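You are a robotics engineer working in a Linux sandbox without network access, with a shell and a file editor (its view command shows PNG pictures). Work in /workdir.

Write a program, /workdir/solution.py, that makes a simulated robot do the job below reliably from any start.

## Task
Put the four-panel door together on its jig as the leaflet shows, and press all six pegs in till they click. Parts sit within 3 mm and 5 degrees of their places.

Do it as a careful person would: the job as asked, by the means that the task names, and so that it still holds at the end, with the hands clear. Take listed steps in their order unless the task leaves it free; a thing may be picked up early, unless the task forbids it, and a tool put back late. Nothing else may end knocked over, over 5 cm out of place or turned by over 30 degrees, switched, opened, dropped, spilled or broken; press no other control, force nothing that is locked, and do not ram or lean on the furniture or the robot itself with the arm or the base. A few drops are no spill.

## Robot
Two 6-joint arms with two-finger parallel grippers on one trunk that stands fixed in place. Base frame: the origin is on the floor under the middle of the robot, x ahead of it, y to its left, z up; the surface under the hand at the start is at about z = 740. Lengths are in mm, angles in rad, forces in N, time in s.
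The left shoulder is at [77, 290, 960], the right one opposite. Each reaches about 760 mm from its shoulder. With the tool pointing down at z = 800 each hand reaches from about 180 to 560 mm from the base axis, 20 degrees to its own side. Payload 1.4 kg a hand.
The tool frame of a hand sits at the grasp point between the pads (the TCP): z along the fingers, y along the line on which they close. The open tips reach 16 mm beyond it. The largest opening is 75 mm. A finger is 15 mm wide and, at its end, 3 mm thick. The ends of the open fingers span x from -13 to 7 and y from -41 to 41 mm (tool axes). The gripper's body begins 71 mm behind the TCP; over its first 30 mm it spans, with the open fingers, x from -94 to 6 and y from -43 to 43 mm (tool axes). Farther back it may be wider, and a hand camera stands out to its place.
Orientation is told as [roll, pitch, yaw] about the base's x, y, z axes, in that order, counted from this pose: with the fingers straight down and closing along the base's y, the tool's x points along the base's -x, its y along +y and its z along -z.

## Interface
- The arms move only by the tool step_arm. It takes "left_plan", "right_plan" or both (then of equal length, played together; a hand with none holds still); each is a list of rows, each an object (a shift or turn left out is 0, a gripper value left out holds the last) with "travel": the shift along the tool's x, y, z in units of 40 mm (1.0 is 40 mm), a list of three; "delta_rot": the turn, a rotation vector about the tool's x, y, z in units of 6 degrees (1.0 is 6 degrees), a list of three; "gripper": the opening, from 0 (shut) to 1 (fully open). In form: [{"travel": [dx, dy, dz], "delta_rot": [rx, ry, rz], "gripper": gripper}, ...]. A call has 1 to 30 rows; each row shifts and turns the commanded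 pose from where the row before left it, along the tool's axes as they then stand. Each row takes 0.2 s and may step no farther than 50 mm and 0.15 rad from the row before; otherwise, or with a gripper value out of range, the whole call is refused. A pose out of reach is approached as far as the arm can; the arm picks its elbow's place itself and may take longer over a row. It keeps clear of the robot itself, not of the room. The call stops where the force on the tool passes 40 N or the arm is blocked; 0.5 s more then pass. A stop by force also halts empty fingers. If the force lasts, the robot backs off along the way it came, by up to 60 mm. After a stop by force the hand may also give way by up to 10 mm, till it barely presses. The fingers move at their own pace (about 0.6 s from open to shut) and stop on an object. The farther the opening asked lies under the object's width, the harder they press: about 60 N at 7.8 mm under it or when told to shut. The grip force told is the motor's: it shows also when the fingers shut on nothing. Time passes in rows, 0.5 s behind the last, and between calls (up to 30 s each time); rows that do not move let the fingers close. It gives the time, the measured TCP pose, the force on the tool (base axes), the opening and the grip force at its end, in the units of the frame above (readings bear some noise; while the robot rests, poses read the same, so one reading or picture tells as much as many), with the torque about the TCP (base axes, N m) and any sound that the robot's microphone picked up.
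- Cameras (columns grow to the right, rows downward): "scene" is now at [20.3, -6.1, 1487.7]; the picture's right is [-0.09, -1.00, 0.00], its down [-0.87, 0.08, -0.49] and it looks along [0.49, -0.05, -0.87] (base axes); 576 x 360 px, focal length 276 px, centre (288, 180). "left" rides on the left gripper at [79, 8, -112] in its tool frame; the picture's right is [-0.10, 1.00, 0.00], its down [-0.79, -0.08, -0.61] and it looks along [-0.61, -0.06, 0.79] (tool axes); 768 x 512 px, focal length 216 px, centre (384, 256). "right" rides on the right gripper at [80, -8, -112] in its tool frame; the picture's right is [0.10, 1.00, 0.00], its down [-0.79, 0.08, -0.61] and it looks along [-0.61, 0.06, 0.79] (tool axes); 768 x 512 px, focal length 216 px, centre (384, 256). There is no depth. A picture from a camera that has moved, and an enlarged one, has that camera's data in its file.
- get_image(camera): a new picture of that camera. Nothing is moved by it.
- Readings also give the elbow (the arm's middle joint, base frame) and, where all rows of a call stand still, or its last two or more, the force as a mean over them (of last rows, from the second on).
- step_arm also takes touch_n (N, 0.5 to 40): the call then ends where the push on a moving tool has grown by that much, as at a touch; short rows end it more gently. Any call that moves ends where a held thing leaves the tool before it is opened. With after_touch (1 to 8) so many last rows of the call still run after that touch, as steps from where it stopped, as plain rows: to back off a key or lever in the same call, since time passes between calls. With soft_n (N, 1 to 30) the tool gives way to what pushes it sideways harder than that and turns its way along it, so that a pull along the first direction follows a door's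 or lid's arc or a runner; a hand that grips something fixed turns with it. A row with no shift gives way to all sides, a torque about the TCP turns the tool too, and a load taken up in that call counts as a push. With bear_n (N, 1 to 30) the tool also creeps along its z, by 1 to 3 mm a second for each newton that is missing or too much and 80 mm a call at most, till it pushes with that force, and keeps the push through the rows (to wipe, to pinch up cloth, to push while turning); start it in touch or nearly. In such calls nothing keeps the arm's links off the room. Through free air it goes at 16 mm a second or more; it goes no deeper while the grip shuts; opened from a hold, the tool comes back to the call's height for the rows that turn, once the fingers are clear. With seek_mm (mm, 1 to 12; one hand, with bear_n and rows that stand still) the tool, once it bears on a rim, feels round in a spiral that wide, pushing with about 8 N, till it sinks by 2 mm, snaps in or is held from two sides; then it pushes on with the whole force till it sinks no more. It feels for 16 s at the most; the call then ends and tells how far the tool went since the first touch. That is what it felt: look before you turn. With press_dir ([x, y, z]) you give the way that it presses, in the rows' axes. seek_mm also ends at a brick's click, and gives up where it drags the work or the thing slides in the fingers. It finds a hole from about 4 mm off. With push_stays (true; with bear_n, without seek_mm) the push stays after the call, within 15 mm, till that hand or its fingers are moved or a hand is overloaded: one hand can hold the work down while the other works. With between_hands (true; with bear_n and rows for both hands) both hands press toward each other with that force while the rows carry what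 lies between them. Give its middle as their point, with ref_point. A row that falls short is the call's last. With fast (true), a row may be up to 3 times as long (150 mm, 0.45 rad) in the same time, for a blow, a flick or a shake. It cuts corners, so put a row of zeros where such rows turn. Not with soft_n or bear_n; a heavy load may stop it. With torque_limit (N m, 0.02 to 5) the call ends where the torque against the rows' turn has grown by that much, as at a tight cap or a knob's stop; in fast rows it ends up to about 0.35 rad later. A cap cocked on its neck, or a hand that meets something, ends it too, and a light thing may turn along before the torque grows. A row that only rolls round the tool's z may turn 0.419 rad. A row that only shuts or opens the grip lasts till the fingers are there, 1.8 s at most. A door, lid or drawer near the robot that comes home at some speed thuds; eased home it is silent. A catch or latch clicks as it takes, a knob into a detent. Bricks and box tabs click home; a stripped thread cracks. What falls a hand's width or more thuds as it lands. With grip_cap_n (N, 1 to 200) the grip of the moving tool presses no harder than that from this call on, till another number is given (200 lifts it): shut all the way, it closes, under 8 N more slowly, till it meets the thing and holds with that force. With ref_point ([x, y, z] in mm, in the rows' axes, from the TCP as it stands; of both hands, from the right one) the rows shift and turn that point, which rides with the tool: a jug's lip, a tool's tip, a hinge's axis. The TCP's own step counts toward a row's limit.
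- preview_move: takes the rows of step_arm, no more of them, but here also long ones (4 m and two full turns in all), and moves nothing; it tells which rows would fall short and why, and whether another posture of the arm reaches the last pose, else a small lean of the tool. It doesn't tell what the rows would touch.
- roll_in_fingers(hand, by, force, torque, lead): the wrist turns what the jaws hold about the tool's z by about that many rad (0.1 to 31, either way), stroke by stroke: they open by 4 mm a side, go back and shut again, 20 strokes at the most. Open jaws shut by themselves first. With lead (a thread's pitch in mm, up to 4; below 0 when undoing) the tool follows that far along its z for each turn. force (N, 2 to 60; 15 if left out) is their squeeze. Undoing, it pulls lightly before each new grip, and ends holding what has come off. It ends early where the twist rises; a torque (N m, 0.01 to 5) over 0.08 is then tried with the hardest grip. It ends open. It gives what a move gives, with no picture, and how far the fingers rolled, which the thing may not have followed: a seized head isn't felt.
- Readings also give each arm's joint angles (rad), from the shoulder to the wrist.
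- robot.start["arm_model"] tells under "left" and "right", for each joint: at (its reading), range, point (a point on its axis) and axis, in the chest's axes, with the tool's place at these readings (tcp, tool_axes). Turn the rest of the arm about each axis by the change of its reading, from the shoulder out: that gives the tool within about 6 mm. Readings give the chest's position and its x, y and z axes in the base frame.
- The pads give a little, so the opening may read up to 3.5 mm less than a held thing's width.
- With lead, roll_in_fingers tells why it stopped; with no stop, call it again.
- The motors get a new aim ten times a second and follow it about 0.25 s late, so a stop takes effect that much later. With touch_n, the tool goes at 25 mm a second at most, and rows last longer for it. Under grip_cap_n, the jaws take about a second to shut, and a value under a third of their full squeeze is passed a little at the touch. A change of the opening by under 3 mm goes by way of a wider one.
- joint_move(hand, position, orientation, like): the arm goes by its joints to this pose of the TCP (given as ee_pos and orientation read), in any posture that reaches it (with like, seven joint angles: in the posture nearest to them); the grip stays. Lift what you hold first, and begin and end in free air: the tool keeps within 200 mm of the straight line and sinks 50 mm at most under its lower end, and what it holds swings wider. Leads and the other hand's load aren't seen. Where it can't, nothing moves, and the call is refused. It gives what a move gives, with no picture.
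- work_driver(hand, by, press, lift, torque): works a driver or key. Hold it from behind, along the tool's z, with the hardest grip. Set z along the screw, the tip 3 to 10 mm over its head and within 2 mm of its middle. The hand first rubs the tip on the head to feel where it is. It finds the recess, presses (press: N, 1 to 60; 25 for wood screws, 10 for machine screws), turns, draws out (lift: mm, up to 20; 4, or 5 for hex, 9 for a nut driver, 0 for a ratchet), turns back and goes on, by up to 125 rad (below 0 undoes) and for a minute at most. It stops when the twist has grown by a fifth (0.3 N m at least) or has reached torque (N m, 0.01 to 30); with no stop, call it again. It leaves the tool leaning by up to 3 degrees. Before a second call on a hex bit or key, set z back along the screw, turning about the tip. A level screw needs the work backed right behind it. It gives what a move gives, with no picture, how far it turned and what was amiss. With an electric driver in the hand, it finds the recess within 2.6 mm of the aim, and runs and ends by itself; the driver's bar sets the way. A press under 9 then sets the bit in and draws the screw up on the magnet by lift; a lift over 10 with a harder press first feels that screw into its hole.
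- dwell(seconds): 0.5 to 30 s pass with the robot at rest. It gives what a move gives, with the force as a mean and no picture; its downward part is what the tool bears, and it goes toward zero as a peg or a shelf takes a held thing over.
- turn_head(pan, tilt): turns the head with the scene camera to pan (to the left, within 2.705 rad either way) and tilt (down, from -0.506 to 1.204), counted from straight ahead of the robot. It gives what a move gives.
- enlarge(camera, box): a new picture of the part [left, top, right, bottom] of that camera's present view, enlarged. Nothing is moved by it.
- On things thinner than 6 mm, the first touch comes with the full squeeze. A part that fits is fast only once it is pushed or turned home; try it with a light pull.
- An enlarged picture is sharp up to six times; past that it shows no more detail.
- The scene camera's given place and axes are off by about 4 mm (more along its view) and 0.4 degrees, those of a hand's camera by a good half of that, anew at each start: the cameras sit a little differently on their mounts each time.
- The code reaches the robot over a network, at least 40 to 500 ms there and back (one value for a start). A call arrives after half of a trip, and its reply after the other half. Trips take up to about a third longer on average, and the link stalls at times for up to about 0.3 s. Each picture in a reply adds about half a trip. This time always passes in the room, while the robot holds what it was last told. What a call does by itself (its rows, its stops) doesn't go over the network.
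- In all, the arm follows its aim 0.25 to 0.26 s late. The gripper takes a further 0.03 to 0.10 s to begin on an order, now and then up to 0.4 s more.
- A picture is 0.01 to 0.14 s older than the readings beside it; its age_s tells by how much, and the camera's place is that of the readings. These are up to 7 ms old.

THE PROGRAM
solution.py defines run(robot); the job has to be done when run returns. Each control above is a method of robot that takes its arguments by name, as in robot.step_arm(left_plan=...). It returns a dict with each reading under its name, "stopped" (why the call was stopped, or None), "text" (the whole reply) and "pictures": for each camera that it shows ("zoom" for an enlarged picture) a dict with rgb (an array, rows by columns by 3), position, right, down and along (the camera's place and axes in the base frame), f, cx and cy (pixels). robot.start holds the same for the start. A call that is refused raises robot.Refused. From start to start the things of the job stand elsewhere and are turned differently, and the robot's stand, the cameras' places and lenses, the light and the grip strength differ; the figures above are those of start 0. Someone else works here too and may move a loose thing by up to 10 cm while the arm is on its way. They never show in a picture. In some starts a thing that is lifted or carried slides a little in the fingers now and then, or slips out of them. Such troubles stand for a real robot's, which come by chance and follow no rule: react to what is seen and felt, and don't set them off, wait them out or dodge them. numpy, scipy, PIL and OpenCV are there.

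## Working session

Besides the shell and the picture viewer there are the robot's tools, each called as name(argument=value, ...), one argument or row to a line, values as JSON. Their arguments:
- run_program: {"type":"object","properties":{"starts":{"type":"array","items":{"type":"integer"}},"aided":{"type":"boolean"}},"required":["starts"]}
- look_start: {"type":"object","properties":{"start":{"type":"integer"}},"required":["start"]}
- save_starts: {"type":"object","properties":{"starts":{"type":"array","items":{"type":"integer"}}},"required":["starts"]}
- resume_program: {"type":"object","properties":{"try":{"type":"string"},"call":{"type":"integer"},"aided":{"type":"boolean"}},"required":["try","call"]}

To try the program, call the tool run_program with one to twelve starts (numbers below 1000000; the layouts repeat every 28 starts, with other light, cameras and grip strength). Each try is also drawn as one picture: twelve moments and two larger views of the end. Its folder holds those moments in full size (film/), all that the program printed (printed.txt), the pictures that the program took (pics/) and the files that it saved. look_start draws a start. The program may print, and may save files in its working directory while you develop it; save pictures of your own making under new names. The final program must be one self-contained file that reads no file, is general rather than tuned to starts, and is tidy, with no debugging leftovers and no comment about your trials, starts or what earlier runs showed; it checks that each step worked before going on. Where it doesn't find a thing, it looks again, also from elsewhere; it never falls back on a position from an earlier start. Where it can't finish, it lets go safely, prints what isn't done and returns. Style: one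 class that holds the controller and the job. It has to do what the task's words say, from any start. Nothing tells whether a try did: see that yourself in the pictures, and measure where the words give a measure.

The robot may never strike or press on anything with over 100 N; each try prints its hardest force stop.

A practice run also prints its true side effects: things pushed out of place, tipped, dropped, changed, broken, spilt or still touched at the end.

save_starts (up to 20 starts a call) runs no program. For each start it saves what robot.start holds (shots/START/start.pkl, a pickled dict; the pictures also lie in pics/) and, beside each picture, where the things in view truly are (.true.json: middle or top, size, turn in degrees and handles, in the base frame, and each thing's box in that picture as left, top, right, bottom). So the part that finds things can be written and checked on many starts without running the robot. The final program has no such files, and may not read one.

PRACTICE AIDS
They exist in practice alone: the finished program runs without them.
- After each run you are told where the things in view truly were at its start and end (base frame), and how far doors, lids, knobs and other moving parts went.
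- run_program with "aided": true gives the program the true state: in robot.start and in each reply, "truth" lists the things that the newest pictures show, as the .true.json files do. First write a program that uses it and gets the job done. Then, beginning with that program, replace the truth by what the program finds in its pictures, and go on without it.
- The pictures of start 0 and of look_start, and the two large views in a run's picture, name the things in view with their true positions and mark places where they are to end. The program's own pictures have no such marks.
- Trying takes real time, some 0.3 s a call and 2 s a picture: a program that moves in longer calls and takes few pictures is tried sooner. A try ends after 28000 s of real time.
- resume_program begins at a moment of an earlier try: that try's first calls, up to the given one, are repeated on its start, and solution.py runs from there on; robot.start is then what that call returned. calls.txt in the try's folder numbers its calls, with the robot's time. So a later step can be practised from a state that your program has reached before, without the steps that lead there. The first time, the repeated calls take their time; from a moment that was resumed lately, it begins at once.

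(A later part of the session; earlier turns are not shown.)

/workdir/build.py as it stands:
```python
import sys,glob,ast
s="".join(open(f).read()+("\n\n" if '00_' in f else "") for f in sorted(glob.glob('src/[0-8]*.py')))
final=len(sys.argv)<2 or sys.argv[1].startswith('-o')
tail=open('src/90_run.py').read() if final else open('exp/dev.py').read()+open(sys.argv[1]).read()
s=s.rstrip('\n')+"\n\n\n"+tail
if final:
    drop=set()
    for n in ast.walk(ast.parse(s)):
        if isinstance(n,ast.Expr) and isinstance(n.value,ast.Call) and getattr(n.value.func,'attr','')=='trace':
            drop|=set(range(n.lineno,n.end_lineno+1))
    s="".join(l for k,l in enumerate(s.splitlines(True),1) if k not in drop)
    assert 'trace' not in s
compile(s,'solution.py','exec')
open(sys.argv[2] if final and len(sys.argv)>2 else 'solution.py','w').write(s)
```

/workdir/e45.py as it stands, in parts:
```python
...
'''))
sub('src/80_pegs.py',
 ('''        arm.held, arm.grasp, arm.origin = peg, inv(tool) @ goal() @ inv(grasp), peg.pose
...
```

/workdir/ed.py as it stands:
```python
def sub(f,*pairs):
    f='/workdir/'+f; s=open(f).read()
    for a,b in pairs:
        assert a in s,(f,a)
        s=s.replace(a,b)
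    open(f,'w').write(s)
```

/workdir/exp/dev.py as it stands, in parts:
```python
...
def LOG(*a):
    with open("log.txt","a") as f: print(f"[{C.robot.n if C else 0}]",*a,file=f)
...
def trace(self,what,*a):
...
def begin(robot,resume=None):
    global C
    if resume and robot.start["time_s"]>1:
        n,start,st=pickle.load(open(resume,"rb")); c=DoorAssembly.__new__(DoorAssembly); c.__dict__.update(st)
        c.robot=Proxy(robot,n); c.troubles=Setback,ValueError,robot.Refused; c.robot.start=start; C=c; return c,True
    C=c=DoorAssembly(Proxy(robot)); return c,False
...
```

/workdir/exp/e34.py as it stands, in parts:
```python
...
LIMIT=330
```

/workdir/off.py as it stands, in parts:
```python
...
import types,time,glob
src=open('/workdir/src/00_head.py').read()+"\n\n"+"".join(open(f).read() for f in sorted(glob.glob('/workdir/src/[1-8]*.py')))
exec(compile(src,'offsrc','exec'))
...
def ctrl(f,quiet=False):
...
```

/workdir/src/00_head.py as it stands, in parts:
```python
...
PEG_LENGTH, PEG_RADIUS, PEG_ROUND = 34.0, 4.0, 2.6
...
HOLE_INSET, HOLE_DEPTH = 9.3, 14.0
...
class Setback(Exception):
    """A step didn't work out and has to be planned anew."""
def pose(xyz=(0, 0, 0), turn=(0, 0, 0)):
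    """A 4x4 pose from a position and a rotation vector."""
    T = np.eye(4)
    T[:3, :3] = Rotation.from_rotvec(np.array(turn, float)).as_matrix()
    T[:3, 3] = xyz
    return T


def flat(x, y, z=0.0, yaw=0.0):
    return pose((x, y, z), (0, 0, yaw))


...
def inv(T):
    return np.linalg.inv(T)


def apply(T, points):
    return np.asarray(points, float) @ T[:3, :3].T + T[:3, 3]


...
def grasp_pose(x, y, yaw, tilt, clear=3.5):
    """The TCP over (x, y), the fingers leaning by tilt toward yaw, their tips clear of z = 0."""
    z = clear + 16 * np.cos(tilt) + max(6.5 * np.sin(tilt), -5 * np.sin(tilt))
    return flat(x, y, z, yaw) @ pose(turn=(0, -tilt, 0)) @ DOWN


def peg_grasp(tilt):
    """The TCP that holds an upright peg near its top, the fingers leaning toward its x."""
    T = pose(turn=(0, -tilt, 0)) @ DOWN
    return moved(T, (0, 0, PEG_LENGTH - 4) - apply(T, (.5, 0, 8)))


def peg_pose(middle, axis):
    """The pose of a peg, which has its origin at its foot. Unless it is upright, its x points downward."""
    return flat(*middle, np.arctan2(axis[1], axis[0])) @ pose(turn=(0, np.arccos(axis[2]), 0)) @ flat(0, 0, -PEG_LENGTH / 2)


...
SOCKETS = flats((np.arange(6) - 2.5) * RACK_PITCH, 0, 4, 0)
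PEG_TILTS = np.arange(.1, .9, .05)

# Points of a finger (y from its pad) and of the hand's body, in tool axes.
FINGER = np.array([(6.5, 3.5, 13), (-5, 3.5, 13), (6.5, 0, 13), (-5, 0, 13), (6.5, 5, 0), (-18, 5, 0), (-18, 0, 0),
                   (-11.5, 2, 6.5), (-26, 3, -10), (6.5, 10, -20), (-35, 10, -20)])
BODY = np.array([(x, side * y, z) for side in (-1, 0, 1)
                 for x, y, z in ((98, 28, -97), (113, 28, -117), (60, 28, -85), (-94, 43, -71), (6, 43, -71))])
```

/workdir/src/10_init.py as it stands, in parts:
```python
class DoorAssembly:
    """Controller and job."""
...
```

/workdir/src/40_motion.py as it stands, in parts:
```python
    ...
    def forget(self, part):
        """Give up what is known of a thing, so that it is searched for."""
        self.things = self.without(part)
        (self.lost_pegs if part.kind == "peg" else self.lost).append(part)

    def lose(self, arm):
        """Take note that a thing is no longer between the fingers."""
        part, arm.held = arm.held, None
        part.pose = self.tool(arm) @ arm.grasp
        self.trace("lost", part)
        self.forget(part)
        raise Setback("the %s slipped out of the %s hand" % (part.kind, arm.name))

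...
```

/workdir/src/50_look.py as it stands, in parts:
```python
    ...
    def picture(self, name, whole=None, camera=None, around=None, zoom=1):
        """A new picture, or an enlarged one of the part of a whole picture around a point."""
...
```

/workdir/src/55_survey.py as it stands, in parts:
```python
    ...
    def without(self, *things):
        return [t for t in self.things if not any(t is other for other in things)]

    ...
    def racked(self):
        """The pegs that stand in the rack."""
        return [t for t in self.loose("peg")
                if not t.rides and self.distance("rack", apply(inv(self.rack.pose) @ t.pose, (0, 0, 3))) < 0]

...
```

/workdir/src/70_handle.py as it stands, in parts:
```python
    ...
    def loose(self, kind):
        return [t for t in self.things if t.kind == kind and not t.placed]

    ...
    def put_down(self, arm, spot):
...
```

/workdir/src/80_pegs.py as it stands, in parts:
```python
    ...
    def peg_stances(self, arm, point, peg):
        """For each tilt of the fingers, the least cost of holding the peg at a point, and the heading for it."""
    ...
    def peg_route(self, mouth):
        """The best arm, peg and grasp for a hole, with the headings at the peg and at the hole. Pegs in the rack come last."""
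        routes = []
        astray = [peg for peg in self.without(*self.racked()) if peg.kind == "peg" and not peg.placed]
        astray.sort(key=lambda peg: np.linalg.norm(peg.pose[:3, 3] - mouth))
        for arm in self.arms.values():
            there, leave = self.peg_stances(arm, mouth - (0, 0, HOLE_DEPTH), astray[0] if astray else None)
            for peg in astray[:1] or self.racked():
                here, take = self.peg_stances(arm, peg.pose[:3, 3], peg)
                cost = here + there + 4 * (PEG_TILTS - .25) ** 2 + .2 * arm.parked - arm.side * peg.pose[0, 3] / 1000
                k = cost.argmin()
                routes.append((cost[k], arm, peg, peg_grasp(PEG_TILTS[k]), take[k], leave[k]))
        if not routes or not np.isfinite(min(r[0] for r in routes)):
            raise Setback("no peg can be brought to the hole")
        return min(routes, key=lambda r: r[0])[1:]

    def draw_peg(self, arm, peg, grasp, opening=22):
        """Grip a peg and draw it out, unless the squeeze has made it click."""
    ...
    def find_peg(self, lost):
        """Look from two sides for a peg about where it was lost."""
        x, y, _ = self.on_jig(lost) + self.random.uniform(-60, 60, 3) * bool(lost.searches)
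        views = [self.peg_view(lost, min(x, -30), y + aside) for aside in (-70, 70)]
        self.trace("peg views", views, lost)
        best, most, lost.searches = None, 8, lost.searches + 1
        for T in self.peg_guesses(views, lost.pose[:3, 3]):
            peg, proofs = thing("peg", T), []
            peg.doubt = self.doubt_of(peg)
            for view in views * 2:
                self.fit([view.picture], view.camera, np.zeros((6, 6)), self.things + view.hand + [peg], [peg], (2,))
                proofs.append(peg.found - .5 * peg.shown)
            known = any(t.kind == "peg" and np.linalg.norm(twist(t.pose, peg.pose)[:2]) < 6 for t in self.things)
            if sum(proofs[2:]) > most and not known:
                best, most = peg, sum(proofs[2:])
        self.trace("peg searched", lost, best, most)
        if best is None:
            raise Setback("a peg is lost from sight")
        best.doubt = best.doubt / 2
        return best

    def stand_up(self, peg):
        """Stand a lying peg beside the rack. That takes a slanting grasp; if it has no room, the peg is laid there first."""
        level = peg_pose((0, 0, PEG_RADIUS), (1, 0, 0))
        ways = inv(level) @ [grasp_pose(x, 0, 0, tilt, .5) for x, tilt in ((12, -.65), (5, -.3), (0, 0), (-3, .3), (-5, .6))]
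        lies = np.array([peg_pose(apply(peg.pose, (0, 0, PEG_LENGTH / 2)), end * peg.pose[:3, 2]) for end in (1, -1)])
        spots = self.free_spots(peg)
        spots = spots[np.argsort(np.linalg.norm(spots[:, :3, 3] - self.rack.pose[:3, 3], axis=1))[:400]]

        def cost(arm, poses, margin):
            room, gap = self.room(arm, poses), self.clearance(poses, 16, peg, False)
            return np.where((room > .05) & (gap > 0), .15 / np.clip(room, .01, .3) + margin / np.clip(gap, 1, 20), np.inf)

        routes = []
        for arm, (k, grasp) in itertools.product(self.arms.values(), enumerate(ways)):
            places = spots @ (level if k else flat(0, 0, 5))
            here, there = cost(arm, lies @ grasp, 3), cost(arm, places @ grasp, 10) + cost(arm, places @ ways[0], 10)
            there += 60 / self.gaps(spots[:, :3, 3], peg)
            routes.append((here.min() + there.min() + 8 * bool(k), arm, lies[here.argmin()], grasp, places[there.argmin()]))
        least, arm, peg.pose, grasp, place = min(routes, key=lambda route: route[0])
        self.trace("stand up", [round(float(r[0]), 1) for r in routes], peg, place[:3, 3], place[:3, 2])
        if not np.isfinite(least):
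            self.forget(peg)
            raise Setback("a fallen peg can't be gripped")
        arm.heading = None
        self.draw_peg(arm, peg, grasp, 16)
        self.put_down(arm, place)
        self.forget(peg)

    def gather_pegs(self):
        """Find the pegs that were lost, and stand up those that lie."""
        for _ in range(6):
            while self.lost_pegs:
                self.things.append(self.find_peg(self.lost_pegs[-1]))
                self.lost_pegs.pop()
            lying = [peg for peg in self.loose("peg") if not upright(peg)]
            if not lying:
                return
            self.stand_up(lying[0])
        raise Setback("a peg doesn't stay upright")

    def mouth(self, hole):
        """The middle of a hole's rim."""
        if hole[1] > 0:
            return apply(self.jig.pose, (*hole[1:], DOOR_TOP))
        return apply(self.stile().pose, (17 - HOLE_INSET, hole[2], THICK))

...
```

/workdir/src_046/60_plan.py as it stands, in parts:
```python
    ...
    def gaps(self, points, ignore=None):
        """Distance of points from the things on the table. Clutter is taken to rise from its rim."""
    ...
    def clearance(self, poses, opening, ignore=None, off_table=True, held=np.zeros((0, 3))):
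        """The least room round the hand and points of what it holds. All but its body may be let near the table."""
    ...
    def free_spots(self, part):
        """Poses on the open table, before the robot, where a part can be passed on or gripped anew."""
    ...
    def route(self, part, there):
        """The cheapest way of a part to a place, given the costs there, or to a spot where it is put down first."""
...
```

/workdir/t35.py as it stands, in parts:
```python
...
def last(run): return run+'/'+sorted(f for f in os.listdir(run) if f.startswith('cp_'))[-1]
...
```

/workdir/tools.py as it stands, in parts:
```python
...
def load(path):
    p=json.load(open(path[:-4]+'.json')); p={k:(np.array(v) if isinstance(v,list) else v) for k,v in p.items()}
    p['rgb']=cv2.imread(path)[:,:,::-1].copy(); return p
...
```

```bash
cd /workdir && python3 - <<'E'
from ed import sub
s=open('src/80_pegs.py').read()
a=s.index('    def stand_up'); b=s.index('    def gather_pegs')
s=s[:a]+'''    def stand_up(self, peg):
        """Stand a lying peg before the rack. That takes a slanting grasp; if it has no room, the peg is laid there first."""
        lies = np.array([peg_pose(apply(peg.pose, (0, 0, PEG_LENGTH / 2)), end * peg.pose[:3, 2]) for end in (1, -1)])
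        spots = self.free_spots(peg)
        awkward = 60 / self.gaps(spots[:, :3, 3], peg)
        awkward += np.linalg.norm(spots[:, :3, 3] - apply(self.jig.pose, (-174, -150, 0)), axis=1) / 100

        def cost(arm, poses, least):
            room, gap = self.room(arm, poses), self.clearance(poses, 15, peg, False)
            return np.where((room > .05) & (gap > least), .15 / np.clip(room, .01, .3) + 2 * np.maximum(3 - gap, 0), np.inf)

        routes = []
        for arm, (k, grasp) in itertools.product(self.arms.values(), enumerate(LYING_GRASPS)):
            places = spots @ (LYING if k else flat(0, 0, 5))
            here = cost(arm, lies @ grasp, -5.5) + 8 * bool(k) + self.random.uniform(0, 2, 2)
            there = cost(arm, places @ grasp, 0) + cost(arm, places @ LYING_GRASPS[0], 0) + awkward
            routes.append((here.min() + there.min(), arm, lies[here.argmin()], grasp, places[there.argmin()]))
        least, arm, peg.pose, grasp, place = min(routes, key=lambda route: route[0])
        self.trace("stand up", round(float(least), 1), arm.name, grasp[:3, 3], grasp[:3, 2], peg, place[:3, 3], place[:3, 2])
        if not np.isfinite(least):
            self.forget(peg)
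            raise Setback("a fallen peg can't be gripped")
        arm.heading = None
        self.draw_peg(arm, peg, grasp, 15)
        self.put_down(arm, place)
        self.forget(peg)

'''+s[b:]
open('src/80_pegs.py','w').write(s)
sub('src/00_head.py',('''PEG_TILTS = np.arange(.1, .9, .05)
''','''PEG_TILTS = np.arange(.1, .9, .05)
# A peg that lies, and the ways to grip it. The first slants so much that the peg can be stood up with it.
LYING = peg_pose((0, 0, PEG_RADIUS), (1, 0, 0))
LYING_GRASPS = inv(LYING) @ [grasp_pose(x, y, 0, tilt, .5) for x, y, tilt in (
    (12, 0, -.65), *itertools.product((-9, 0, 9), (-1.5, 1.5), (0, .3, .6)))]
'''))
sub('src/80_pegs.py',('''            there, leave = self.peg_stances(arm, mouth - (0, 0, HOLE_DEPTH), astray[0] if astray else None)
            for peg in astray[:1] or self.racked():
                here, take = self.peg_stances(arm, peg.pose[:3, 3], peg)
                cost = here + there + 4 * (PEG_TILTS - .25) ** 2 + .2 * arm.parked - arm.side * peg.pose[0, 3] / 1000
                k = cost.argmin()
                routes.append((cost[k], arm, peg, peg_grasp(PEG_TILTS[k]), take[k], leave[k]))
''','''            here, take = self.peg_stances(arm, peg.pose[:3, 3], peg)
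            there, leave = self.peg_stances(arm, mouth - (0, 0, HOLE_DEPTH), peg)
            cost = here + there + 4 * (PEG_TILTS - .25) ** 2 + .2 * arm.parked - arm.side * peg.pose[0, 3] / 1000
            cost += 50 * (np.linalg.norm(peg.pose[:2, 3] - mouth[:2]) > 8) + 50 * any(peg is t for t in self.racked())
            k = cost.argmin()
            routes.append((cost[k], arm, peg, peg_grasp(PEG_TILTS[k]), take[k], leave[k]))
'''),
('''        astray = [peg for peg in self.without(*self.racked()) if peg.kind == "peg" and not peg.placed]
        astray.sort(key=lambda peg: np.linalg.norm(peg.pose[:3, 3] - mouth))
        for arm in self.arms.values():
''','''        for arm, peg in itertools.product(self.arms.values(), self.loose("peg")):
'''),
('''with the headings at the peg and at the hole. Pegs in the rack come last."""''','''with the headings at the peg and at the hole.

        A peg that is in the hole already comes first, and those in the rack come last.
        """'''))
E
cat > exp/e35.py <<'E'
# full run, with pegs dropped on purpose during carries
RESUME=None; DUMP=False; LIMIT=850
RNG=np.random.default_rng(int(os.getcwd().split("start")[-1].split("_")[0])); DROPS=[0]
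_travel=DoorAssembly.travel; _follow=DoorAssembly.follow
def travel(self,arm,goal,grip=None):
    self.drop=bool(arm.held) and arm.held.kind=="peg" and arm.heading is not None and DROPS[0]<2 and RNG.random()<.4
    return _travel(self,arm,goal,grip)
def follow(self,arm,path,free=True,**o):
    if getattr(self,"drop",False):
        self.drop=False; DROPS[0]+=1
        k=int(RNG.integers(1,len(path)))
        self.robot.open_at=min((arm.width+14)/75,1); LOG("DROP",k,len(path))
        _follow(self,arm,path[:k+1],free=False); self.lose(arm)
    return _follow(self,arm,path,free,**o)
DoorAssembly.travel=travel; DoorAssembly.follow=follow
def run(robot):
    c,res=begin(robot,RESUME)
    try: c.run()
    except OverBudget: print("END",c.robot.n)
E
cat > t59.py <<'E'
from off import *
class Stop(Exception): pass
for s,n in ((1,50),(1,136),(6,48),(11,45),(22,129),(21,174),(8,48),(8,73)):
    c=ctrl(f'runs/047_start{s}/cp_01.pkl')
    views,lost,c.things=pickle.load(open(f'runs/047_start{s}/pv{n:04d}.pkl','rb')); c.jig,c.rack=c.things[:2]
    c.things=[t for t in c.things if t.kind in('jig','rack','peg','stile')]
    for v in views: v.picture['image']=v.picture['rgb'].astype(np.float32)*v.gain.astype(np.float32)
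    it=iter(views); c.peg_view=lambda *a:next(it); tr=c.trace; c.trace=lambda w,*a: None if w=='peg views' else tr(w,*a)
    t0=time.time(); peg=c.find_peg(lost); c.things.append(peg); t1=time.time()
    def stop(*a): raise Stop()
    c.draw_peg=stop
    try: c.stand_up(peg)
    except (Stop,Setback) as e: print(s,n,repr(e),'%.1f %.1f s'%(t1-t0,time.time()-t1))
E
python3 t59.py && python3 build.py exp/e35.py
```

```text
peg searched pe(-39.0 -138.9 56.9 | 0.3 16.6 6.1) pe(1.1 -135.8 11.7 | -0.7 89.6 -174.9) 46.0
stand up 12.5 right [-13.4  -1.5   8. ] [0.8 0.  0.6] pe(-32.7 -139.2 12.0 | -180.0 89.6 -174.2) [ 331.5 -225.3  744. ] [ 0.5 -0.9  0. ]
1 50 Stop() 2.3 1.1 s
peg searched pe(-39.3 -162.6 62.9 | 0.1 17.0 6.1) pe(-34.7 -161.7 3.5 | 177.1 89.0 -177.3) 64.0
stand up 18.5 right [-13.7  -1.5   8. ] [1.  0.  0.3] pe(-34.7 -161.7 3.5 | -180.0 89.0 -174.4) [ 331.5 -225.3  744. ] [ 0.5 -0.9  0. ]
1 136 Stop() 1.8 1.0 s
peg searched pe(-6.2 -141.4 50.4 | 0.4 18.0 25.9) pe(-4.9 -174.1 3.9 | -179.7 88.5 178.0) 50.5
stand up 26.2 right [-13.7   1.5   8. ] [1.  0.  0.3] pe(-4.9 -174.1 3.9 | 180.0 88.5 177.7) [ 331.5 -145.3  744. ] [ 0.5 -0.9  0. ]
6 48 Stop() 1.8 1.3 s
peg searched pe(-184.2 -165.2 50.4 | -0.1 17.1 -47.8) pe(-147.3 -160.0 3.4 | -0.2 89.0 167.3) 56.0
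stand up 20.2 right [-13.4  -1.5  26. ] [0.8 0.  0.6] pe(-180.5 -152.7 4.0 | 180.0 89.0 167.5) [ 388.5 -134.7  744. ] [-0.5  0.9  0. ]
11 45 Stop() 2.0 1.1 s
peg searched pe(32.8 -198.1 4.0 | 0.0 0.0 -0.1) pe(14.5 -151.7 0.4 | 9.0 58.0 -90.3) 47.5
stand up 20.3 right [-12.3   0.   29. ] [ 0.8  0.  -0.6] pe(14.5 -151.7 0.4 | 0.0 58.4 -100.9) [ 340. -200.  745.] [0. 0. 1.]
22 129 Stop() 1.8 0.9 s
peg searched pe(-103.3 -181.9 60.0 | -0.5 17.4 1.6) pe(-107.4 -175.1 3.6 | 179.0 89.3 -140.0) 54.5
stand up 16.0 right [-12.5   1.5  17. ] [ 1.  0. -0.] pe(-107.4 -175.1 3.6 | -180.0 89.3 -139.0) [ 340. -263.  744.] [-0. -1.  0.]
21 174 Stop() 1.6 0.9 s
peg searched pe(-200.0 -152.0 55.8 | 0.2 17.3 -48.2) pe(-177.5 -177.0 3.5 | 2.3 89.3 132.2) 64.0
stand up 4.7 right [-12.3   0.   29. ] [ 0.8  0.  -0.6] pe(-177.5 -177.0 3.5 | 0.0 89.3 129.9) [340. -80. 745.] [0. 0. 1.]
8 48 Stop() 1.7 0.9 s
peg searched pe(-265.0 -135.2 4.0 | 0.0 0.0 -60.1) pe(-266.3 -132.2 3.7 | 176.8 89.2 117.4) 64.0
stand up 4.7 right [-12.3   0.   29. ] [ 0.8  0.  -0.6] pe(-266.3 -132.2 3.7 | 180.0 89.2 120.5) [340. -80. 745.] [0. 0. 1.]
8 73 Stop() 1.7 0.9 s
```

run_program(
  starts=[1066,1068,1070,1072,1073,1074,1076,1080,1082,1086,1088,1090],
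)

```text
start 1066: the program ran to its end; ended at 1020 s after 611 calls; force stops 0; side effects: none; picture: runs/048_start1066/film.png
truly, at the start (base frame, mm): end rail middle [548.0, 261.0, 749.0], turned 81.0 degrees; lock rail middle [600.0, 466.0, 749.0], turned -145.0 degrees; end rail middle [587.0, 343.0, 749.0], turned -86.0 degrees; short muntin middle [268.0, -243.0, 749.0], turned -50.0 degrees; raised panel middle [366.0, -361.0, 749.0], turned -162.0 degrees; raised panel middle [620.0, -344.0, 749.0], turned 14.0 degrees; short muntin middle [460.0, -292.0, 749.0], turned -3.0 degrees; raised panel middle [427.0, -473.0, 749.0], turned -111.0 degrees; raised panel middle [611.0, -490.0, 749.0], turned 128.0 degrees; loose door stile middle [542.0, 184.0, 749.0], turned 179.0 degrees; walnut peg middle [406.0, -194.0, 761.0], turned -90.0 degrees; walnut peg middle [442.0, -194.0, 761.0], turned -90.0 degrees; walnut peg middle [478.0, -194.0, 761.0], turned -90.0 degrees; walnut peg middle [514.0, -194.0, 761.0], turned -90.0 degrees; walnut peg middle [550.0, -194.0, 761.0], turned -90.0 degrees; walnut peg middle [586.0, -194.0, 761.0], turned -90.0 degrees
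truly, at the end (base frame, mm): end rail middle [500.0, -113.0, 758.0], turned 90.0 degrees; lock rail middle [500.0, -1.0, 758.0], turned -90.0 degrees; end rail middle [500.0, 111.0, 758.0], turned -90.0 degrees; short muntin middle [501.0, 55.0, 758.0], turned 90.0 degrees; raised panel middle [534.0, -57.0, 758.0], turned -90.0 degrees; raised panel middle [468.0, 55.0, 758.0], turned 90.0 degrees; short muntin middle [501.0, -57.0, 758.0], turned 90.0 degrees; raised panel middle [533.0, 55.0, 758.0], turned 90.0 degrees; raised panel middle [468.0, -57.0, 758.0], turned -90.0 degrees; loose door stile middle [428.0, -1.0, 758.0], turned -90.0 degrees; walnut peg middle [565.0, 112.0, 769.0], turned -60.0 degrees; walnut peg middle [435.0, -113.0, 769.0], turned -79.0 degrees; walnut peg middle [435.0, -1.0, 769.0], turned -66.0 degrees; walnut peg middle [435.0, 111.0, 769.0], turned -56.0 degrees; walnut peg middle [565.0, -112.0, 769.0], turned -81.0 degrees; walnut peg middle [565.0, 0.0, 769.0], turned -96.0 degrees
Setback: the panel isn't where it was
Setback: the peg slipped out of the right hand
The door is together and pegged.

start 1068: the program ran to its end; ended at 999 s after 667 calls; force stops 0; side effects: none; picture: runs/048_start1068/film.png
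truly, at the start (base frame, mm): end rail middle [505.0, 265.0, 749.0], turned -89.0 degrees; lock rail middle [480.0, 437.0, 749.0], turned -107.0 degrees; end rail middle [442.0, 348.0, 749.0], turned -97.0 degrees; short muntin middle [564.0, -362.0, 749.0], turned -111.0 degrees; raised panel middle [459.0, -348.0, 749.0], turned 35.0 degrees; raised panel middle [642.0, -237.0, 749.0], turned 86.0 degrees; short muntin middle [486.0, -265.0, 749.0], turned 10.0 degrees; raised panel middle [454.0, -515.0, 749.0], turned 27.0 degrees; raised panel middle [664.0, -490.0, 749.0], turned 90.0 degrees; loose door stile middle [511.0, 211.0, 749.0], turned 179.0 degrees; walnut peg middle [406.0, -194.0, 761.0], turned -90.0 degrees; walnut peg middle [442.0, -194.0, 761.0], turned -90.0 degrees; walnut peg middle [478.0, -194.0, 761.0], turned -90.0 degrees; walnut peg middle [514.0, -194.0, 761.0], turned -90.0 degrees; walnut peg middle [550.0, -194.0, 761.0], turned -90.0 degrees; walnut peg middle [586.0, -194.0, 761.0], turned -90.0 degrees
truly, at the end (base frame, mm): end rail middle [500.0, -112.0, 758.0], turned 90.0 degrees; lock rail middle [500.0, 0.0, 758.0], turned -90.0 degrees; end rail middle [500.0, 112.0, 758.0], turned -90.0 degrees; short muntin middle [501.0, 56.0, 758.0], turned -90.0 degrees; raised panel middle [534.0, 56.0, 758.0], turned 90.0 degrees; raised panel middle [468.0, 56.0, 758.0], turned 90.0 degrees; short muntin middle [501.0, -56.0, 758.0], turned 90.0 degrees; raised panel middle [534.0, -56.0, 758.0], turned 90.0 degrees; raised panel middle [469.0, -56.0, 758.0], turned -90.0 degrees; loose door stile middle [428.0, -1.0, 758.0], turned -90.0 degrees; walnut peg middle [565.0, 112.0, 769.0], turned -56.0 degrees; walnut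 peg middle [435.0, -113.0, 769.0], turned -78.0 degrees; walnut peg middle [435.0, -1.0, 769.0], turned -65.0 degrees; walnut peg middle [435.0, 111.0, 769.0], turned -55.0 degrees; walnut peg middle [565.0, -112.0, 769.0], turned 151.0 degrees; walnut peg middle [565.0, 0.0, 769.0], turned -71.0 degrees
Setback: the peg slipped out of the right hand
Setback: the peg slipped out of the right hand
The door is together and pegged.

start 1070: the program ran to its end; ended at 1098 s after 617 calls; force stops 0; side effects: none; picture: runs/048_start1070/film.png
truly, at the start (base frame, mm): end rail middle [505.0, 265.0, 749.0], turned -89.0 degrees; lock rail middle [524.0, 438.0, 749.0], turned -134.0 degrees; end rail middle [476.0, 336.0, 749.0], turned 88.0 degrees; short muntin middle [311.0, -164.0, 749.0], turned 117.0 degrees; raised panel middle [384.0, -324.0, 749.0], turned -21.0 degrees; raised panel middle [501.0, -329.0, 749.0], turned -10.0 degrees; short muntin middle [505.0, -263.0, 749.0], turned -180.0 degrees; raised panel middle [436.0, -475.0, 749.0], turned 48.0 degrees; raised panel middle [562.0, -454.0, 749.0], turned -143.0 degrees; loose door stile middle [432.0, 208.0, 749.0], turned -180.0 degrees; walnut peg middle [406.0, -194.0, 761.0], turned -90.0 degrees; walnut peg middle [442.0, -194.0, 761.0], turned -90.0 degrees; walnut peg middle [478.0, -194.0, 761.0], turned -90.0 degrees; walnut peg middle [514.0, -194.0, 761.0], turned -90.0 degrees; door jig middle [497.0, 0.0, 756.0], turned -90.0 degrees
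truly, at the end (base frame, mm): end rail middle [500.0, 111.0, 758.0], turned -90.0 degrees; lock rail middle [500.0, -1.0, 758.0], turned -90.0 degrees; end rail middle [500.0, -113.0, 758.0], turned 90.0 degrees; short muntin middle [501.0, 55.0, 758.0], turned 90.0 degrees; raised panel middle [469.0, -57.0, 758.0], turned 90.0 degrees; raised panel middle [534.0, -57.0, 758.0], turned 90.0 degrees; short muntin middle [501.0, -57.0, 758.0], turned -90.0 degrees; raised panel middle [534.0, 55.0, 758.0], turned 90.0 degrees; raised panel middle [468.0, 55.0, 758.0], turned -90.0 degrees; loose door stile middle [428.0, 0.0, 758.0], turned -90.0 degrees; walnut peg middle [435.0, -112.0, 769.0], turned -80.0 degrees; walnut peg middle [435.0, 0.0, 769.0], turned -66.0 degrees; walnut peg middle [435.0, 112.0, 769.0], turned -56.0 degrees; walnut peg middle [565.0, -112.0, 769.0], turned -82.0 degrees; walnut peg middle [565.0, 0.0, 769.0], turned -71.0 degrees; walnut peg middle [565.0, 112.0, 769.0], turned -91.0 degrees
Setback: the panel isn't where it was
Setback: the peg slipped out of the right hand
Setback: the peg slipped out of the right hand
The door is together and pegged.

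start 1072: the program ran to its end; ended at 1118 s after 583 calls; force stops 0; side effects: none; picture: runs/048_start1072/film.png
truly, at the start (base frame, mm): end rail middle [499.0, 371.0, 749.0], turned -87.0 degrees; lock rail middle [332.0, 586.0, 749.0], turned 135.0 degrees; end rail middle [449.0, 455.0, 749.0], turned -84.0 degrees; short muntin middle [598.0, -324.0, 749.0], turned 37.0 degrees; raised panel middle [216.0, -12.0, 749.0], turned 62.0 degrees; raised panel middle [601.0, -239.0, 749.0], turned -178.0 degrees; short muntin middle [466.0, -177.0, 749.0], turned 170.0 degrees; raised panel middle [324.0, -264.0, 749.0], turned -97.0 degrees; raised panel middle [465.0, -387.0, 749.0], turned -138.0 degrees; loose door stile middle [482.0, 302.0, 749.0], turned 180.0 degrees; walnut peg middle [406.0, -94.0, 761.0], turned -90.0 degrees; walnut peg middle [442.0, -94.0, 761.0], turned -90.0 degrees; walnut peg middle [478.0, -94.0, 761.0], turned -90.0 degrees; walnut peg middle [514.0, -94.0, 761.0], turned -90.0 degrees; walnut peg middle [550.0, -94.0, 761.0], turned -90.0 degrees; walnut peg middle [586.0, -94.0, 761.0], turned -90.0 degrees
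truly, at the end (base frame, mm): end rail middle [501.0, 211.0, 758.0], turned -90.0 degrees; lock rail middle [500.0, 99.0, 758.0], turned 90.0 degrees; end rail middle [500.0, -13.0, 758.0], turned 90.0 degrees; short muntin middle [501.0, 155.0, 758.0], turned 90.0 degrees; raised panel middle [468.0, 155.0, 758.0], turned 90.0 degrees; raised panel middle [469.0, 43.0, 758.0], turned -90.0 degrees; short muntin middle [501.0, 43.0, 758.0], turned -90.0 degrees; raised panel middle [534.0, 155.0, 758.0], turned -90.0 degrees; raised panel middle [534.0, 43.0, 758.0], turned -90.0 degrees; loose door stile middle [428.0, 99.0, 758.0], turned -90.0 degrees; walnut peg middle [565.0, 212.0, 769.0], turned -52.0 degrees; walnut peg middle [565.0, 100.0, 769.0], turned -66.0 degrees; walnut peg middle [435.0, -13.0, 769.0], turned -69.0 degrees; walnut peg middle [435.0, 99.0, 769.0], turned -66.0 degrees; walnut peg middle [435.0, 211.0, 769.0], turned -57.0 degrees; walnut peg middle [565.0, -12.0, 769.0], turned -81.0 degrees
Setback: the peg slipped out of the right hand
The door is together and pegged.

start 1073: the program ran to its end; ended at 1223 s after 734 calls; force stops 0; side effects: none; picture: runs/048_start1073/film.png
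truly, at the start (base frame, mm): end rail middle [500.0, 262.0, 749.0], turned -86.0 degrees; lock rail middle [501.0, 425.0, 749.0], turned -84.0 degrees; end rail middle [514.0, 324.0, 749.0], turned -85.0 degrees; short muntin middle [669.0, -36.0, 749.0], turned 44.0 degrees; raised panel middle [593.0, -338.0, 749.0], turned -172.0 degrees; raised panel middle [284.0, -234.0, 749.0], turned 19.0 degrees; short muntin middle [270.0, -15.0, 749.0], turned -56.0 degrees; raised panel middle [421.0, -469.0, 749.0], turned -119.0 degrees; raised panel middle [621.0, -460.0, 749.0], turned 5.0 degrees; loose door stile middle [479.0, 193.0, 749.0], turned 179.0 degrees; walnut peg middle [406.0, -194.0, 761.0], turned -90.0 degrees; walnut peg middle [442.0, -194.0, 761.0], turned -90.0 degrees; walnut peg middle [478.0, -194.0, 761.0], turned -90.0 degrees; walnut peg middle [514.0, -194.0, 761.0], turned -90.0 degrees; walnut peg middle [550.0, -194.0, 761.0], turned -90.0 degrees; walnut peg middle [586.0, -194.0, 761.0], turned -90.0 degrees
truly, at the end (base frame, mm): end rail middle [500.0, -113.0, 758.0], turned 90.0 degrees; lock rail middle [500.0, 0.0, 758.0], turned -90.0 degrees; end rail middle [500.0, 112.0, 758.0], turned -90.0 degrees; short muntin middle [501.0, -56.0, 758.0], turned 90.0 degrees; raised panel middle [533.0, 56.0, 758.0], turned -90.0 degrees; raised panel middle [469.0, -56.0, 758.0], turned 90.0 degrees; short muntin middle [501.0, 56.0, 758.0], turned -90.0 degrees; raised panel middle [534.0, -56.0, 758.0], turned 90.0 degrees; raised panel middle [467.0, 56.0, 758.0], turned 90.0 degrees; loose door stile middle [428.0, 0.0, 758.0], turned -90.0 degrees; walnut peg middle [435.0, -112.0, 769.0], turned 163.0 degrees; walnut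 peg middle [435.0, 0.0, 769.0], turned -67.0 degrees; walnut peg middle [435.0, 112.0, 769.0], turned -58.0 degrees; walnut peg middle [565.0, -112.0, 769.0], turned -83.0 degrees; walnut peg middle [565.0, 0.0, 769.0], turned -72.0 degrees; walnut peg middle [565.0, 112.0, 769.0], turned -69.0 degrees
Setback: the peg slipped out of the right hand
Setback: the peg slipped out of the right hand
Setback: the fingers missed the peg
The door is together and pegged.

start 1074: the program ran to its end; ended at 995 s after 604 calls; force stops 0; side effects: none; picture: runs/048_start1074/film.png
truly, at the start (base frame, mm): end rail middle [563.0, 532.0, 749.0], turned 14.0 degrees; lock rail middle [441.0, 553.0, 749.0], turned -19.0 degrees; end rail middle [483.0, 382.0, 749.0], turned -105.0 degrees; short muntin middle [362.0, -404.0, 749.0], turned -166.0 degrees; raised panel middle [311.0, -303.0, 749.0], turned -103.0 degrees; raised panel middle [609.0, -272.0, 749.0], turned -19.0 degrees; short muntin middle [602.0, -190.0, 749.0], turned -172.0 degrees; raised panel middle [322.0, -71.0, 749.0], turned -108.0 degrees; raised panel middle [476.0, -263.0, 749.0], turned -27.0 degrees; loose door stile middle [455.0, 255.0, 749.0], turned -175.0 degrees; walnut peg middle [406.0, -144.0, 761.0], turned -90.0 degrees; walnut peg middle [442.0, -144.0, 761.0], turned -90.0 degrees; walnut peg middle [478.0, -144.0, 761.0], turned -90.0 degrees; walnut peg middle [514.0, -144.0, 761.0], turned -90.0 degrees; walnut peg middle [550.0, -144.0, 761.0], turned -90.0 degrees; walnut peg middle [586.0, -144.0, 761.0], turned -90.0 degrees
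truly, at the end (base frame, mm): end rail middle [500.0, -63.0, 758.0], turned 90.0 degrees; lock rail middle [496.0, 49.0, 758.0], turned -89.0 degrees; end rail middle [500.0, 161.0, 758.0], turned -90.0 degrees; short muntin middle [501.0, -7.0, 758.0], turned -90.0 degrees; raised panel middle [534.0, 105.0, 758.0], turned -90.0 degrees; raised panel middle [469.0, -8.0, 758.0], turned 90.0 degrees; short muntin middle [501.0, 105.0, 758.0], turned -90.0 degrees; raised panel middle [468.0, 105.0, 758.0], turned -90.0 degrees; raised panel middle [534.0, -7.0, 758.0], turned 90.0 degrees; loose door stile middle [425.0, 48.0, 758.0], turned -89.0 degrees; walnut peg middle [565.0, 162.0, 769.0], turned -55.0 degrees; walnut peg middle [442.0, -144.0, 761.0], turned -90.0 degrees; walnut peg middle [478.0, -144.0, 761.0], turned -90.0 degrees; walnut peg middle [550.0, 62.0, 771.0], turned -178.0 degrees
Setback: the panel isn't where it was
Setback: the peg slipped out of the right hand
Setback: the fingers missed the peg
Setback: the fingers missed the peg
Setback: the peg isn't where it was
Setback: the fingers missed the peg
Setback: the left arm was held up
Setback: the left arm was held up
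Setback: the left arm was held up
Setback: the left arm was held up
Setback: the left arm was held up
Setback: the left arm was held up
Setback: the left arm was held up
Setback: the left arm was held up
Setback: the fingers missed the peg
Setback: the fingers missed the peg
Setback: a fallen peg can't be gripped
Stopped: a fallen peg can't be gripped. Not in place: peg, peg, peg, peg, peg.

start 1076: the program ran to its end; ended at 1182 s after 777 calls; force stops 0; side effects: none; picture: runs/048_start1076/film.png
truly, at the start (base frame, mm): end rail middle [492.0, 270.0, 749.0], turned -92.0 degrees; lock rail middle [502.0, 482.0, 749.0], turned 94.0 degrees; end rail middle [491.0, 355.0, 749.0], turned -90.0 degrees; short muntin middle [243.0, -201.0, 749.0], turned 41.0 degrees; raised panel middle [438.0, -296.0, 749.0], turned -59.0 degrees; raised panel middle [595.0, -308.0, 749.0], turned -145.0 degrees; short muntin middle [321.0, -362.0, 749.0], turned -145.0 degrees; raised panel middle [445.0, -398.0, 749.0], turned 5.0 degrees; raised panel middle [589.0, -473.0, 749.0], turned -27.0 degrees; loose door stile middle [496.0, 210.0, 749.0], turned 180.0 degrees; walnut peg middle [406.0, -194.0, 761.0], turned -90.0 degrees; walnut peg middle [442.0, -194.0, 761.0], turned -90.0 degrees; walnut peg middle [478.0, -194.0, 761.0], turned -90.0 degrees; walnut peg middle [514.0, -194.0, 761.0], turned -90.0 degrees; walnut peg middle [550.0, -194.0, 761.0], turned -90.0 degrees; walnut peg middle [586.0, -194.0, 761.0], turned -90.0 degrees
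truly, at the end (base frame, mm): end rail middle [500.0, -113.0, 758.0], turned 90.0 degrees; lock rail middle [500.0, -1.0, 758.0], turned 90.0 degrees; end rail middle [500.0, 111.0, 758.0], turned -90.0 degrees; short muntin middle [501.0, 55.0, 758.0], turned 90.0 degrees; raised panel middle [534.0, 55.0, 758.0], turned 90.0 degrees; raised panel middle [468.0, 55.0, 758.0], turned -90.0 degrees; short muntin middle [501.0, -57.0, 758.0], turned -90.0 degrees; raised panel middle [534.0, -57.0, 758.0], turned 90.0 degrees; raised panel middle [469.0, -57.0, 758.0], turned 90.0 degrees; loose door stile middle [428.0, -1.0, 758.0], turned -90.0 degrees; walnut peg middle [434.0, -113.0, 769.0], turned -80.0 degrees; walnut peg middle [435.0, -1.0, 769.0], turned -67.0 degrees; walnut peg middle [435.0, 111.0, 769.0], turned -57.0 degrees; walnut peg middle [565.0, -112.0, 769.0], turned -83.0 degrees; walnut peg middle [565.0, 0.0, 769.0], turned -147.0 degrees; walnut peg middle [565.0, 112.0, 769.0], turned 116.0 degrees
Setback: the muntin isn't where it was
Setback: the peg slipped out of the right hand
Setback: the peg doesn't find its hole
Setback: the peg slipped out of the right hand
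The door is together and pegged.

start 1080: the program ran to its end; ended at 1137 s after 736 calls; force stops 0; side effects: none; picture: runs/048_start1080/film.png
truly, at the start (base frame, mm): end rail middle [521.0, 273.0, 749.0], turned -90.0 degrees; lock rail middle [420.0, 438.0, 749.0], turned 100.0 degrees; end rail middle [482.0, 327.0, 749.0], turned -89.0 degrees; short muntin middle [257.0, -123.0, 749.0], turned -161.0 degrees; raised panel middle [257.0, -315.0, 749.0], turned -85.0 degrees; raised panel middle [597.0, -366.0, 749.0], turned -131.0 degrees; short muntin middle [678.0, -104.0, 749.0], turned 15.0 degrees; raised panel middle [419.0, -380.0, 749.0], turned -80.0 degrees; raised panel middle [566.0, -505.0, 749.0], turned 17.0 degrees; loose door stile middle [523.0, 202.0, 749.0], turned 176.0 degrees; walnut peg middle [406.0, -194.0, 761.0], turned -90.0 degrees; walnut peg middle [442.0, -194.0, 761.0], turned -90.0 degrees; walnut peg middle [478.0, -194.0, 761.0], turned -90.0 degrees; walnut peg middle [514.0, -194.0, 761.0], turned -90.0 degrees; walnut peg middle [550.0, -194.0, 761.0], turned -90.0 degrees; walnut peg middle [586.0, -194.0, 761.0], turned -90.0 degrees
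truly, at the end (base frame, mm): end rail middle [499.0, -113.0, 758.0], turned 90.0 degrees; lock rail middle [500.0, -1.0, 758.0], turned 90.0 degrees; end rail middle [500.0, 112.0, 758.0], turned -90.0 degrees; short muntin middle [501.0, -57.0, 758.0], turned -90.0 degrees; raised panel middle [468.0, -57.0, 758.0], turned 90.0 degrees; raised panel middle [468.0, 55.0, 758.0], turned -90.0 degrees; short muntin middle [501.0, 55.0, 758.0], turned -90.0 degrees; raised panel middle [534.0, -57.0, 758.0], turned 90.0 degrees; raised panel middle [533.0, 55.0, 758.0], turned 90.0 degrees; loose door stile middle [427.0, 0.0, 758.0], turned -90.0 degrees; walnut peg middle [565.0, 112.0, 769.0], turned -59.0 degrees; walnut peg middle [434.0, -112.0, 769.0], turned -166.0 degrees; walnut peg middle [434.0, 0.0, 769.0], turned -66.0 degrees; walnut peg middle [435.0, 112.0, 769.0], turned -57.0 degrees; walnut peg middle [565.0, -112.0, 769.0], turned -82.0 degrees
Setback: the peg slipped out of the right hand
Setback: the fingers missed the peg
Setback: the peg slipped out of the right hand
The door is together and pegged.

start 1082: the program ran to its end; ended at 1505 s after 851 calls; force stops 0; side effects: pd jig is still touched; pd peg2 is still touched; picture: runs/048_start1082/film.png
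truly, at the start (base frame, mm): end rail middle [398.0, 215.0, 749.0], turned 10.0 degrees; lock rail middle [547.0, 347.0, 749.0], turned -145.0 degrees; end rail middle [565.0, 195.0, 749.0], turned -84.0 degrees; short muntin middle [317.0, -213.0, 749.0], turned 114.0 degrees; raised panel middle [351.0, -425.0, 749.0], turned 89.0 degrees; raised panel middle [502.0, -470.0, 749.0], turned 3.0 degrees; short muntin middle [697.0, -249.0, 749.0], turned 2.0 degrees; raised panel middle [364.0, -578.0, 749.0], turned 56.0 degrees; raised panel middle [591.0, -622.0, 749.0], turned 118.0 degrees; loose door stile middle [520.0, 92.0, 749.0], turned -177.0 degrees; walnut peg middle [406.0, -294.0, 761.0], turned -90.0 degrees; walnut peg middle [442.0, -294.0, 761.0], turned -90.0 degrees; walnut peg middle [478.0, -294.0, 761.0], turned -90.0 degrees; walnut peg middle [514.0, -294.0, 761.0], turned -90.0 degrees; walnut peg middle [550.0, -294.0, 761.0], turned -90.0 degrees; door jig middle [496.0, -100.0, 756.0], turned -90.0 degrees
truly, at the end (base frame, mm): end rail middle [500.0, -212.0, 758.0], turned 90.0 degrees; lock rail middle [500.0, -100.0, 758.0], turned -90.0 degrees; end rail middle [500.0, 12.0, 758.0], turned -90.0 degrees; short muntin middle [501.0, -44.0, 758.0], turned 90.0 degrees; raised panel middle [468.0, -44.0, 758.0], turned -90.0 degrees; raised panel middle [534.0, -44.0, 758.0], turned 90.0 degrees; short muntin middle [501.0, -156.0, 758.0], turned 90.0 degrees; raised panel middle [534.0, -156.0, 758.0], turned -90.0 degrees; raised panel middle [469.0, -156.0, 758.0], turned -90.0 degrees; loose door stile middle [428.0, -101.0, 758.0], turned -90.0 degrees; walnut peg middle [406.0, -294.0, 761.0], turned -90.0 degrees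; walnut peg middle [442.0, -294.0, 761.0], turned -90.0 degrees; walnut peg middle [490.0, -263.0, 749.0], turned 53.0 degrees; walnut peg middle [565.0, -212.0, 769.0], turned -81.0 degrees; walnut peg middle [565.0, 12.0, 769.0], turned -60.0 degrees; door jig middle [497.0, -100.0, 756.0], turned -90.0 degrees
truly, parts that move: right pull-out support slides from 0 (shut) to 260 (open) mm: 0 at the start, 0 to 0 on the way, 0 at the end
Setback: the muntin isn't where it was
Setback: the peg slipped out of the right hand
Setback: the peg isn't where it was
Setback: the peg isn't where it was
Setback: the peg slipped out of the right hand
END 851

start 1086: the program ran to its end; ended at 1195 s after 731 calls; force stops 0; side effects: none; picture: runs/048_start1086/film.png
truly, at the start (base frame, mm): end rail middle [535.0, 273.0, 749.0], turned 88.0 degrees; lock rail middle [502.0, 481.0, 749.0], turned 62.0 degrees; end rail middle [444.0, 364.0, 749.0], turned -86.0 degrees; short muntin middle [295.0, -58.0, 749.0], turned -30.0 degrees; raised panel middle [326.0, -279.0, 749.0], turned 10.0 degrees; raised panel middle [581.0, -527.0, 749.0], turned 102.0 degrees; short muntin middle [591.0, -282.0, 749.0], turned -67.0 degrees; raised panel middle [444.0, -329.0, 749.0], turned 156.0 degrees; raised panel middle [569.0, -401.0, 749.0], turned -2.0 degrees; loose door stile middle [476.0, 204.0, 749.0], turned -174.0 degrees; walnut peg middle [406.0, -194.0, 761.0], turned -90.0 degrees; walnut peg middle [442.0, -194.0, 761.0], turned -90.0 degrees; walnut peg middle [478.0, -194.0, 761.0], turned -90.0 degrees; walnut peg middle [514.0, -194.0, 761.0], turned -90.0 degrees; walnut peg middle [550.0, -194.0, 761.0], turned -90.0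 degrees; door jig middle [497.0, 0.0, 756.0], turned -90.0 degrees
truly, at the end (base frame, mm): end rail middle [500.0, -113.0, 758.0], turned 90.0 degrees; lock rail middle [500.0, -1.0, 758.0], turned 90.0 degrees; end rail middle [500.0, 111.0, 758.0], turned -90.0 degrees; short muntin middle [501.0, -57.0, 758.0], turned -90.0 degrees; raised panel middle [468.0, -57.0, 758.0], turned 90.0 degrees; raised panel middle [468.0, 55.0, 758.0], turned -89.0 degrees; short muntin middle [501.0, 55.0, 758.0], turned 90.0 degrees; raised panel middle [534.0, -56.0, 758.0], turned -90.0 degrees; raised panel middle [534.0, 56.0, 758.0], turned 90.0 degrees; loose door stile middle [427.0, -1.0, 758.0], turned -90.0 degrees; walnut peg middle [565.0, 112.0, 769.0], turned -56.0 degrees; walnut peg middle [434.0, -113.0, 769.0], turned -79.0 degrees; walnut peg middle [434.0, -1.0, 769.0], turned -149.0 degrees; walnut peg middle [434.0, 111.0, 769.0], turned -56.0 degrees; walnut peg middle [565.0, -112.0, 769.0], turned -82.0 degrees
Setback: the rail isn't where it was
Setback: the rail slipped out of the left hand
Setback: the muntin doesn't go in between the rails
Setback: the peg slipped out of the right hand
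Setback: the peg slipped out of the right hand
The door is together and pegged.

start 1088: the program ran to its end; ended at 1267 s after 751 calls; force stops 0; side effects: none; picture: runs/048_start1088/film.png
truly, at the start (base frame, mm): end rail middle [514.0, 267.0, 749.0], turned -89.0 degrees; lock rail middle [571.0, 459.0, 749.0], turned 157.0 degrees; end rail middle [570.0, 321.0, 749.0], turned -93.0 degrees; short muntin middle [436.0, -319.0, 749.0], turned 146.0 degrees; raised panel middle [332.0, -284.0, 749.0], turned -1.0 degrees; raised panel middle [562.0, -293.0, 749.0], turned 6.0 degrees; short muntin middle [424.0, -505.0, 749.0], turned -161.0 degrees; raised panel middle [322.0, -405.0, 749.0], turned 126.0 degrees; raised panel middle [562.0, -382.0, 749.0], turned 170.0 degrees; loose door stile middle [505.0, 199.0, 749.0], turned 179.0 degrees; walnut peg middle [406.0, -194.0, 761.0], turned -90.0 degrees; walnut peg middle [442.0, -194.0, 761.0], turned -90.0 degrees; walnut peg middle [478.0, -194.0, 761.0], turned -90.0 degrees; walnut peg middle [514.0, -194.0, 761.0], turned -90.0 degrees; walnut peg middle [550.0, -194.0, 761.0], turned -90.0 degrees; walnut peg middle [586.0, -194.0, 761.0], turned -90.0 degrees
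truly, at the end (base frame, mm): end rail middle [500.0, -113.0, 758.0], turned 91.0 degrees; lock rail middle [500.0, -1.0, 758.0], turned 90.0 degrees; end rail middle [500.0, 111.0, 758.0], turned -90.0 degrees; short muntin middle [501.0, -57.0, 758.0], turned -90.0 degrees; raised panel middle [468.0, 55.0, 758.0], turned 91.0 degrees; raised panel middle [534.0, -57.0, 758.0], turned 90.0 degrees; short muntin middle [500.0, 55.0, 758.0], turned -89.0 degrees; raised panel middle [469.0, -57.0, 758.0], turned -90.0 degrees; raised panel middle [533.0, 55.0, 758.0], turned -89.0 degrees; loose door stile middle [428.0, -2.0, 758.0], turned -90.0 degrees; walnut peg middle [435.0, -114.0, 769.0], turned -81.0 degrees; walnut peg middle [435.0, -2.0, 769.0], turned -67.0 degrees; walnut peg middle [435.0, 110.0, 769.0], turned -58.0 degrees; walnut peg middle [565.0, -112.0, 769.0], turned -84.0 degrees; walnut peg middle [565.0, 0.0, 769.0], turned -102.0 degrees; walnut peg middle [565.0, 112.0, 769.0], turned -77.0 degrees
Setback: the rail slipped out of the left hand
Setback: the panel slipped out of the right hand
Setback: the muntin slipped out of the right hand
Setback: the peg slipped out of the right hand
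Setback: the peg slipped out of the right hand
Setback: the peg slipped out of the right hand
The door is together and pegged.

start 1090: the program ran to its end; ended at 1045 s after 641 calls; force stops 0; side effects: none; picture: runs/048_start1090/film.png
truly, at the start (base frame, mm): end rail middle [495.0, 263.0, 749.0], turned -80.0 degrees; lock rail middle [457.0, 486.0, 749.0], turned 85.0 degrees; end rail middle [489.0, 336.0, 749.0], turned -92.0 degrees; short muntin middle [293.0, -271.0, 749.0], turned 9.0 degrees; raised panel middle [464.0, -298.0, 749.0], turned 95.0 degrees; raised panel middle [580.0, -486.0, 749.0], turned 176.0 degrees; short muntin middle [618.0, -246.0, 749.0], turned 29.0 degrees; raised panel middle [424.0, -493.0, 749.0], turned -112.0 degrees; raised panel middle [564.0, -401.0, 749.0], turned -4.0 degrees; loose door stile middle [534.0, 194.0, 749.0], turned -177.0 degrees; walnut peg middle [406.0, -194.0, 761.0], turned -90.0 degrees; walnut peg middle [442.0, -194.0, 761.0], turned -90.0 degrees; walnut peg middle [478.0, -194.0, 761.0], turned -90.0 degrees; walnut peg middle [514.0, -194.0, 761.0], turned -90.0 degrees; walnut peg middle [550.0, -194.0, 761.0], turned -90.0 degrees; walnut peg middle [586.0, -194.0, 761.0], turned -90.0 degrees
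truly, at the end (base frame, mm): end rail middle [500.0, -113.0, 758.0], turned 90.0 degrees; lock rail middle [500.0, -1.0, 758.0], turned 90.0 degrees; end rail middle [500.0, 112.0, 758.0], turned -90.0 degrees; short muntin middle [501.0, 55.0, 758.0], turned 90.0 degrees; raised panel middle [468.0, -57.0, 758.0], turned 90.0 degrees; raised panel middle [468.0, 55.0, 758.0], turned -90.0 degrees; short muntin middle [501.0, -57.0, 758.0], turned 90.0 degrees; raised panel middle [533.0, 55.0, 758.0], turned 90.0 degrees; raised panel middle [534.0, -57.0, 758.0], turned 90.0 degrees; loose door stile middle [428.0, 0.0, 758.0], turned -90.0 degrees; walnut peg middle [565.0, 112.0, 769.0], turned -56.0 degrees; walnut peg middle [435.0, -112.0, 769.0], turned -79.0 degrees; walnut peg middle [435.0, 0.0, 769.0], turned -65.0 degrees; walnut peg middle [434.0, 112.0, 769.0], turned -56.0 degrees; walnut peg middle [565.0, -112.0, 769.0], turned -69.0 degrees; walnut peg middle [565.0, 0.0, 769.0], turned -111.0 degrees
Setback: the peg slipped out of the right hand
Setback: the peg slipped out of the right hand
The door is together and pegged.
```

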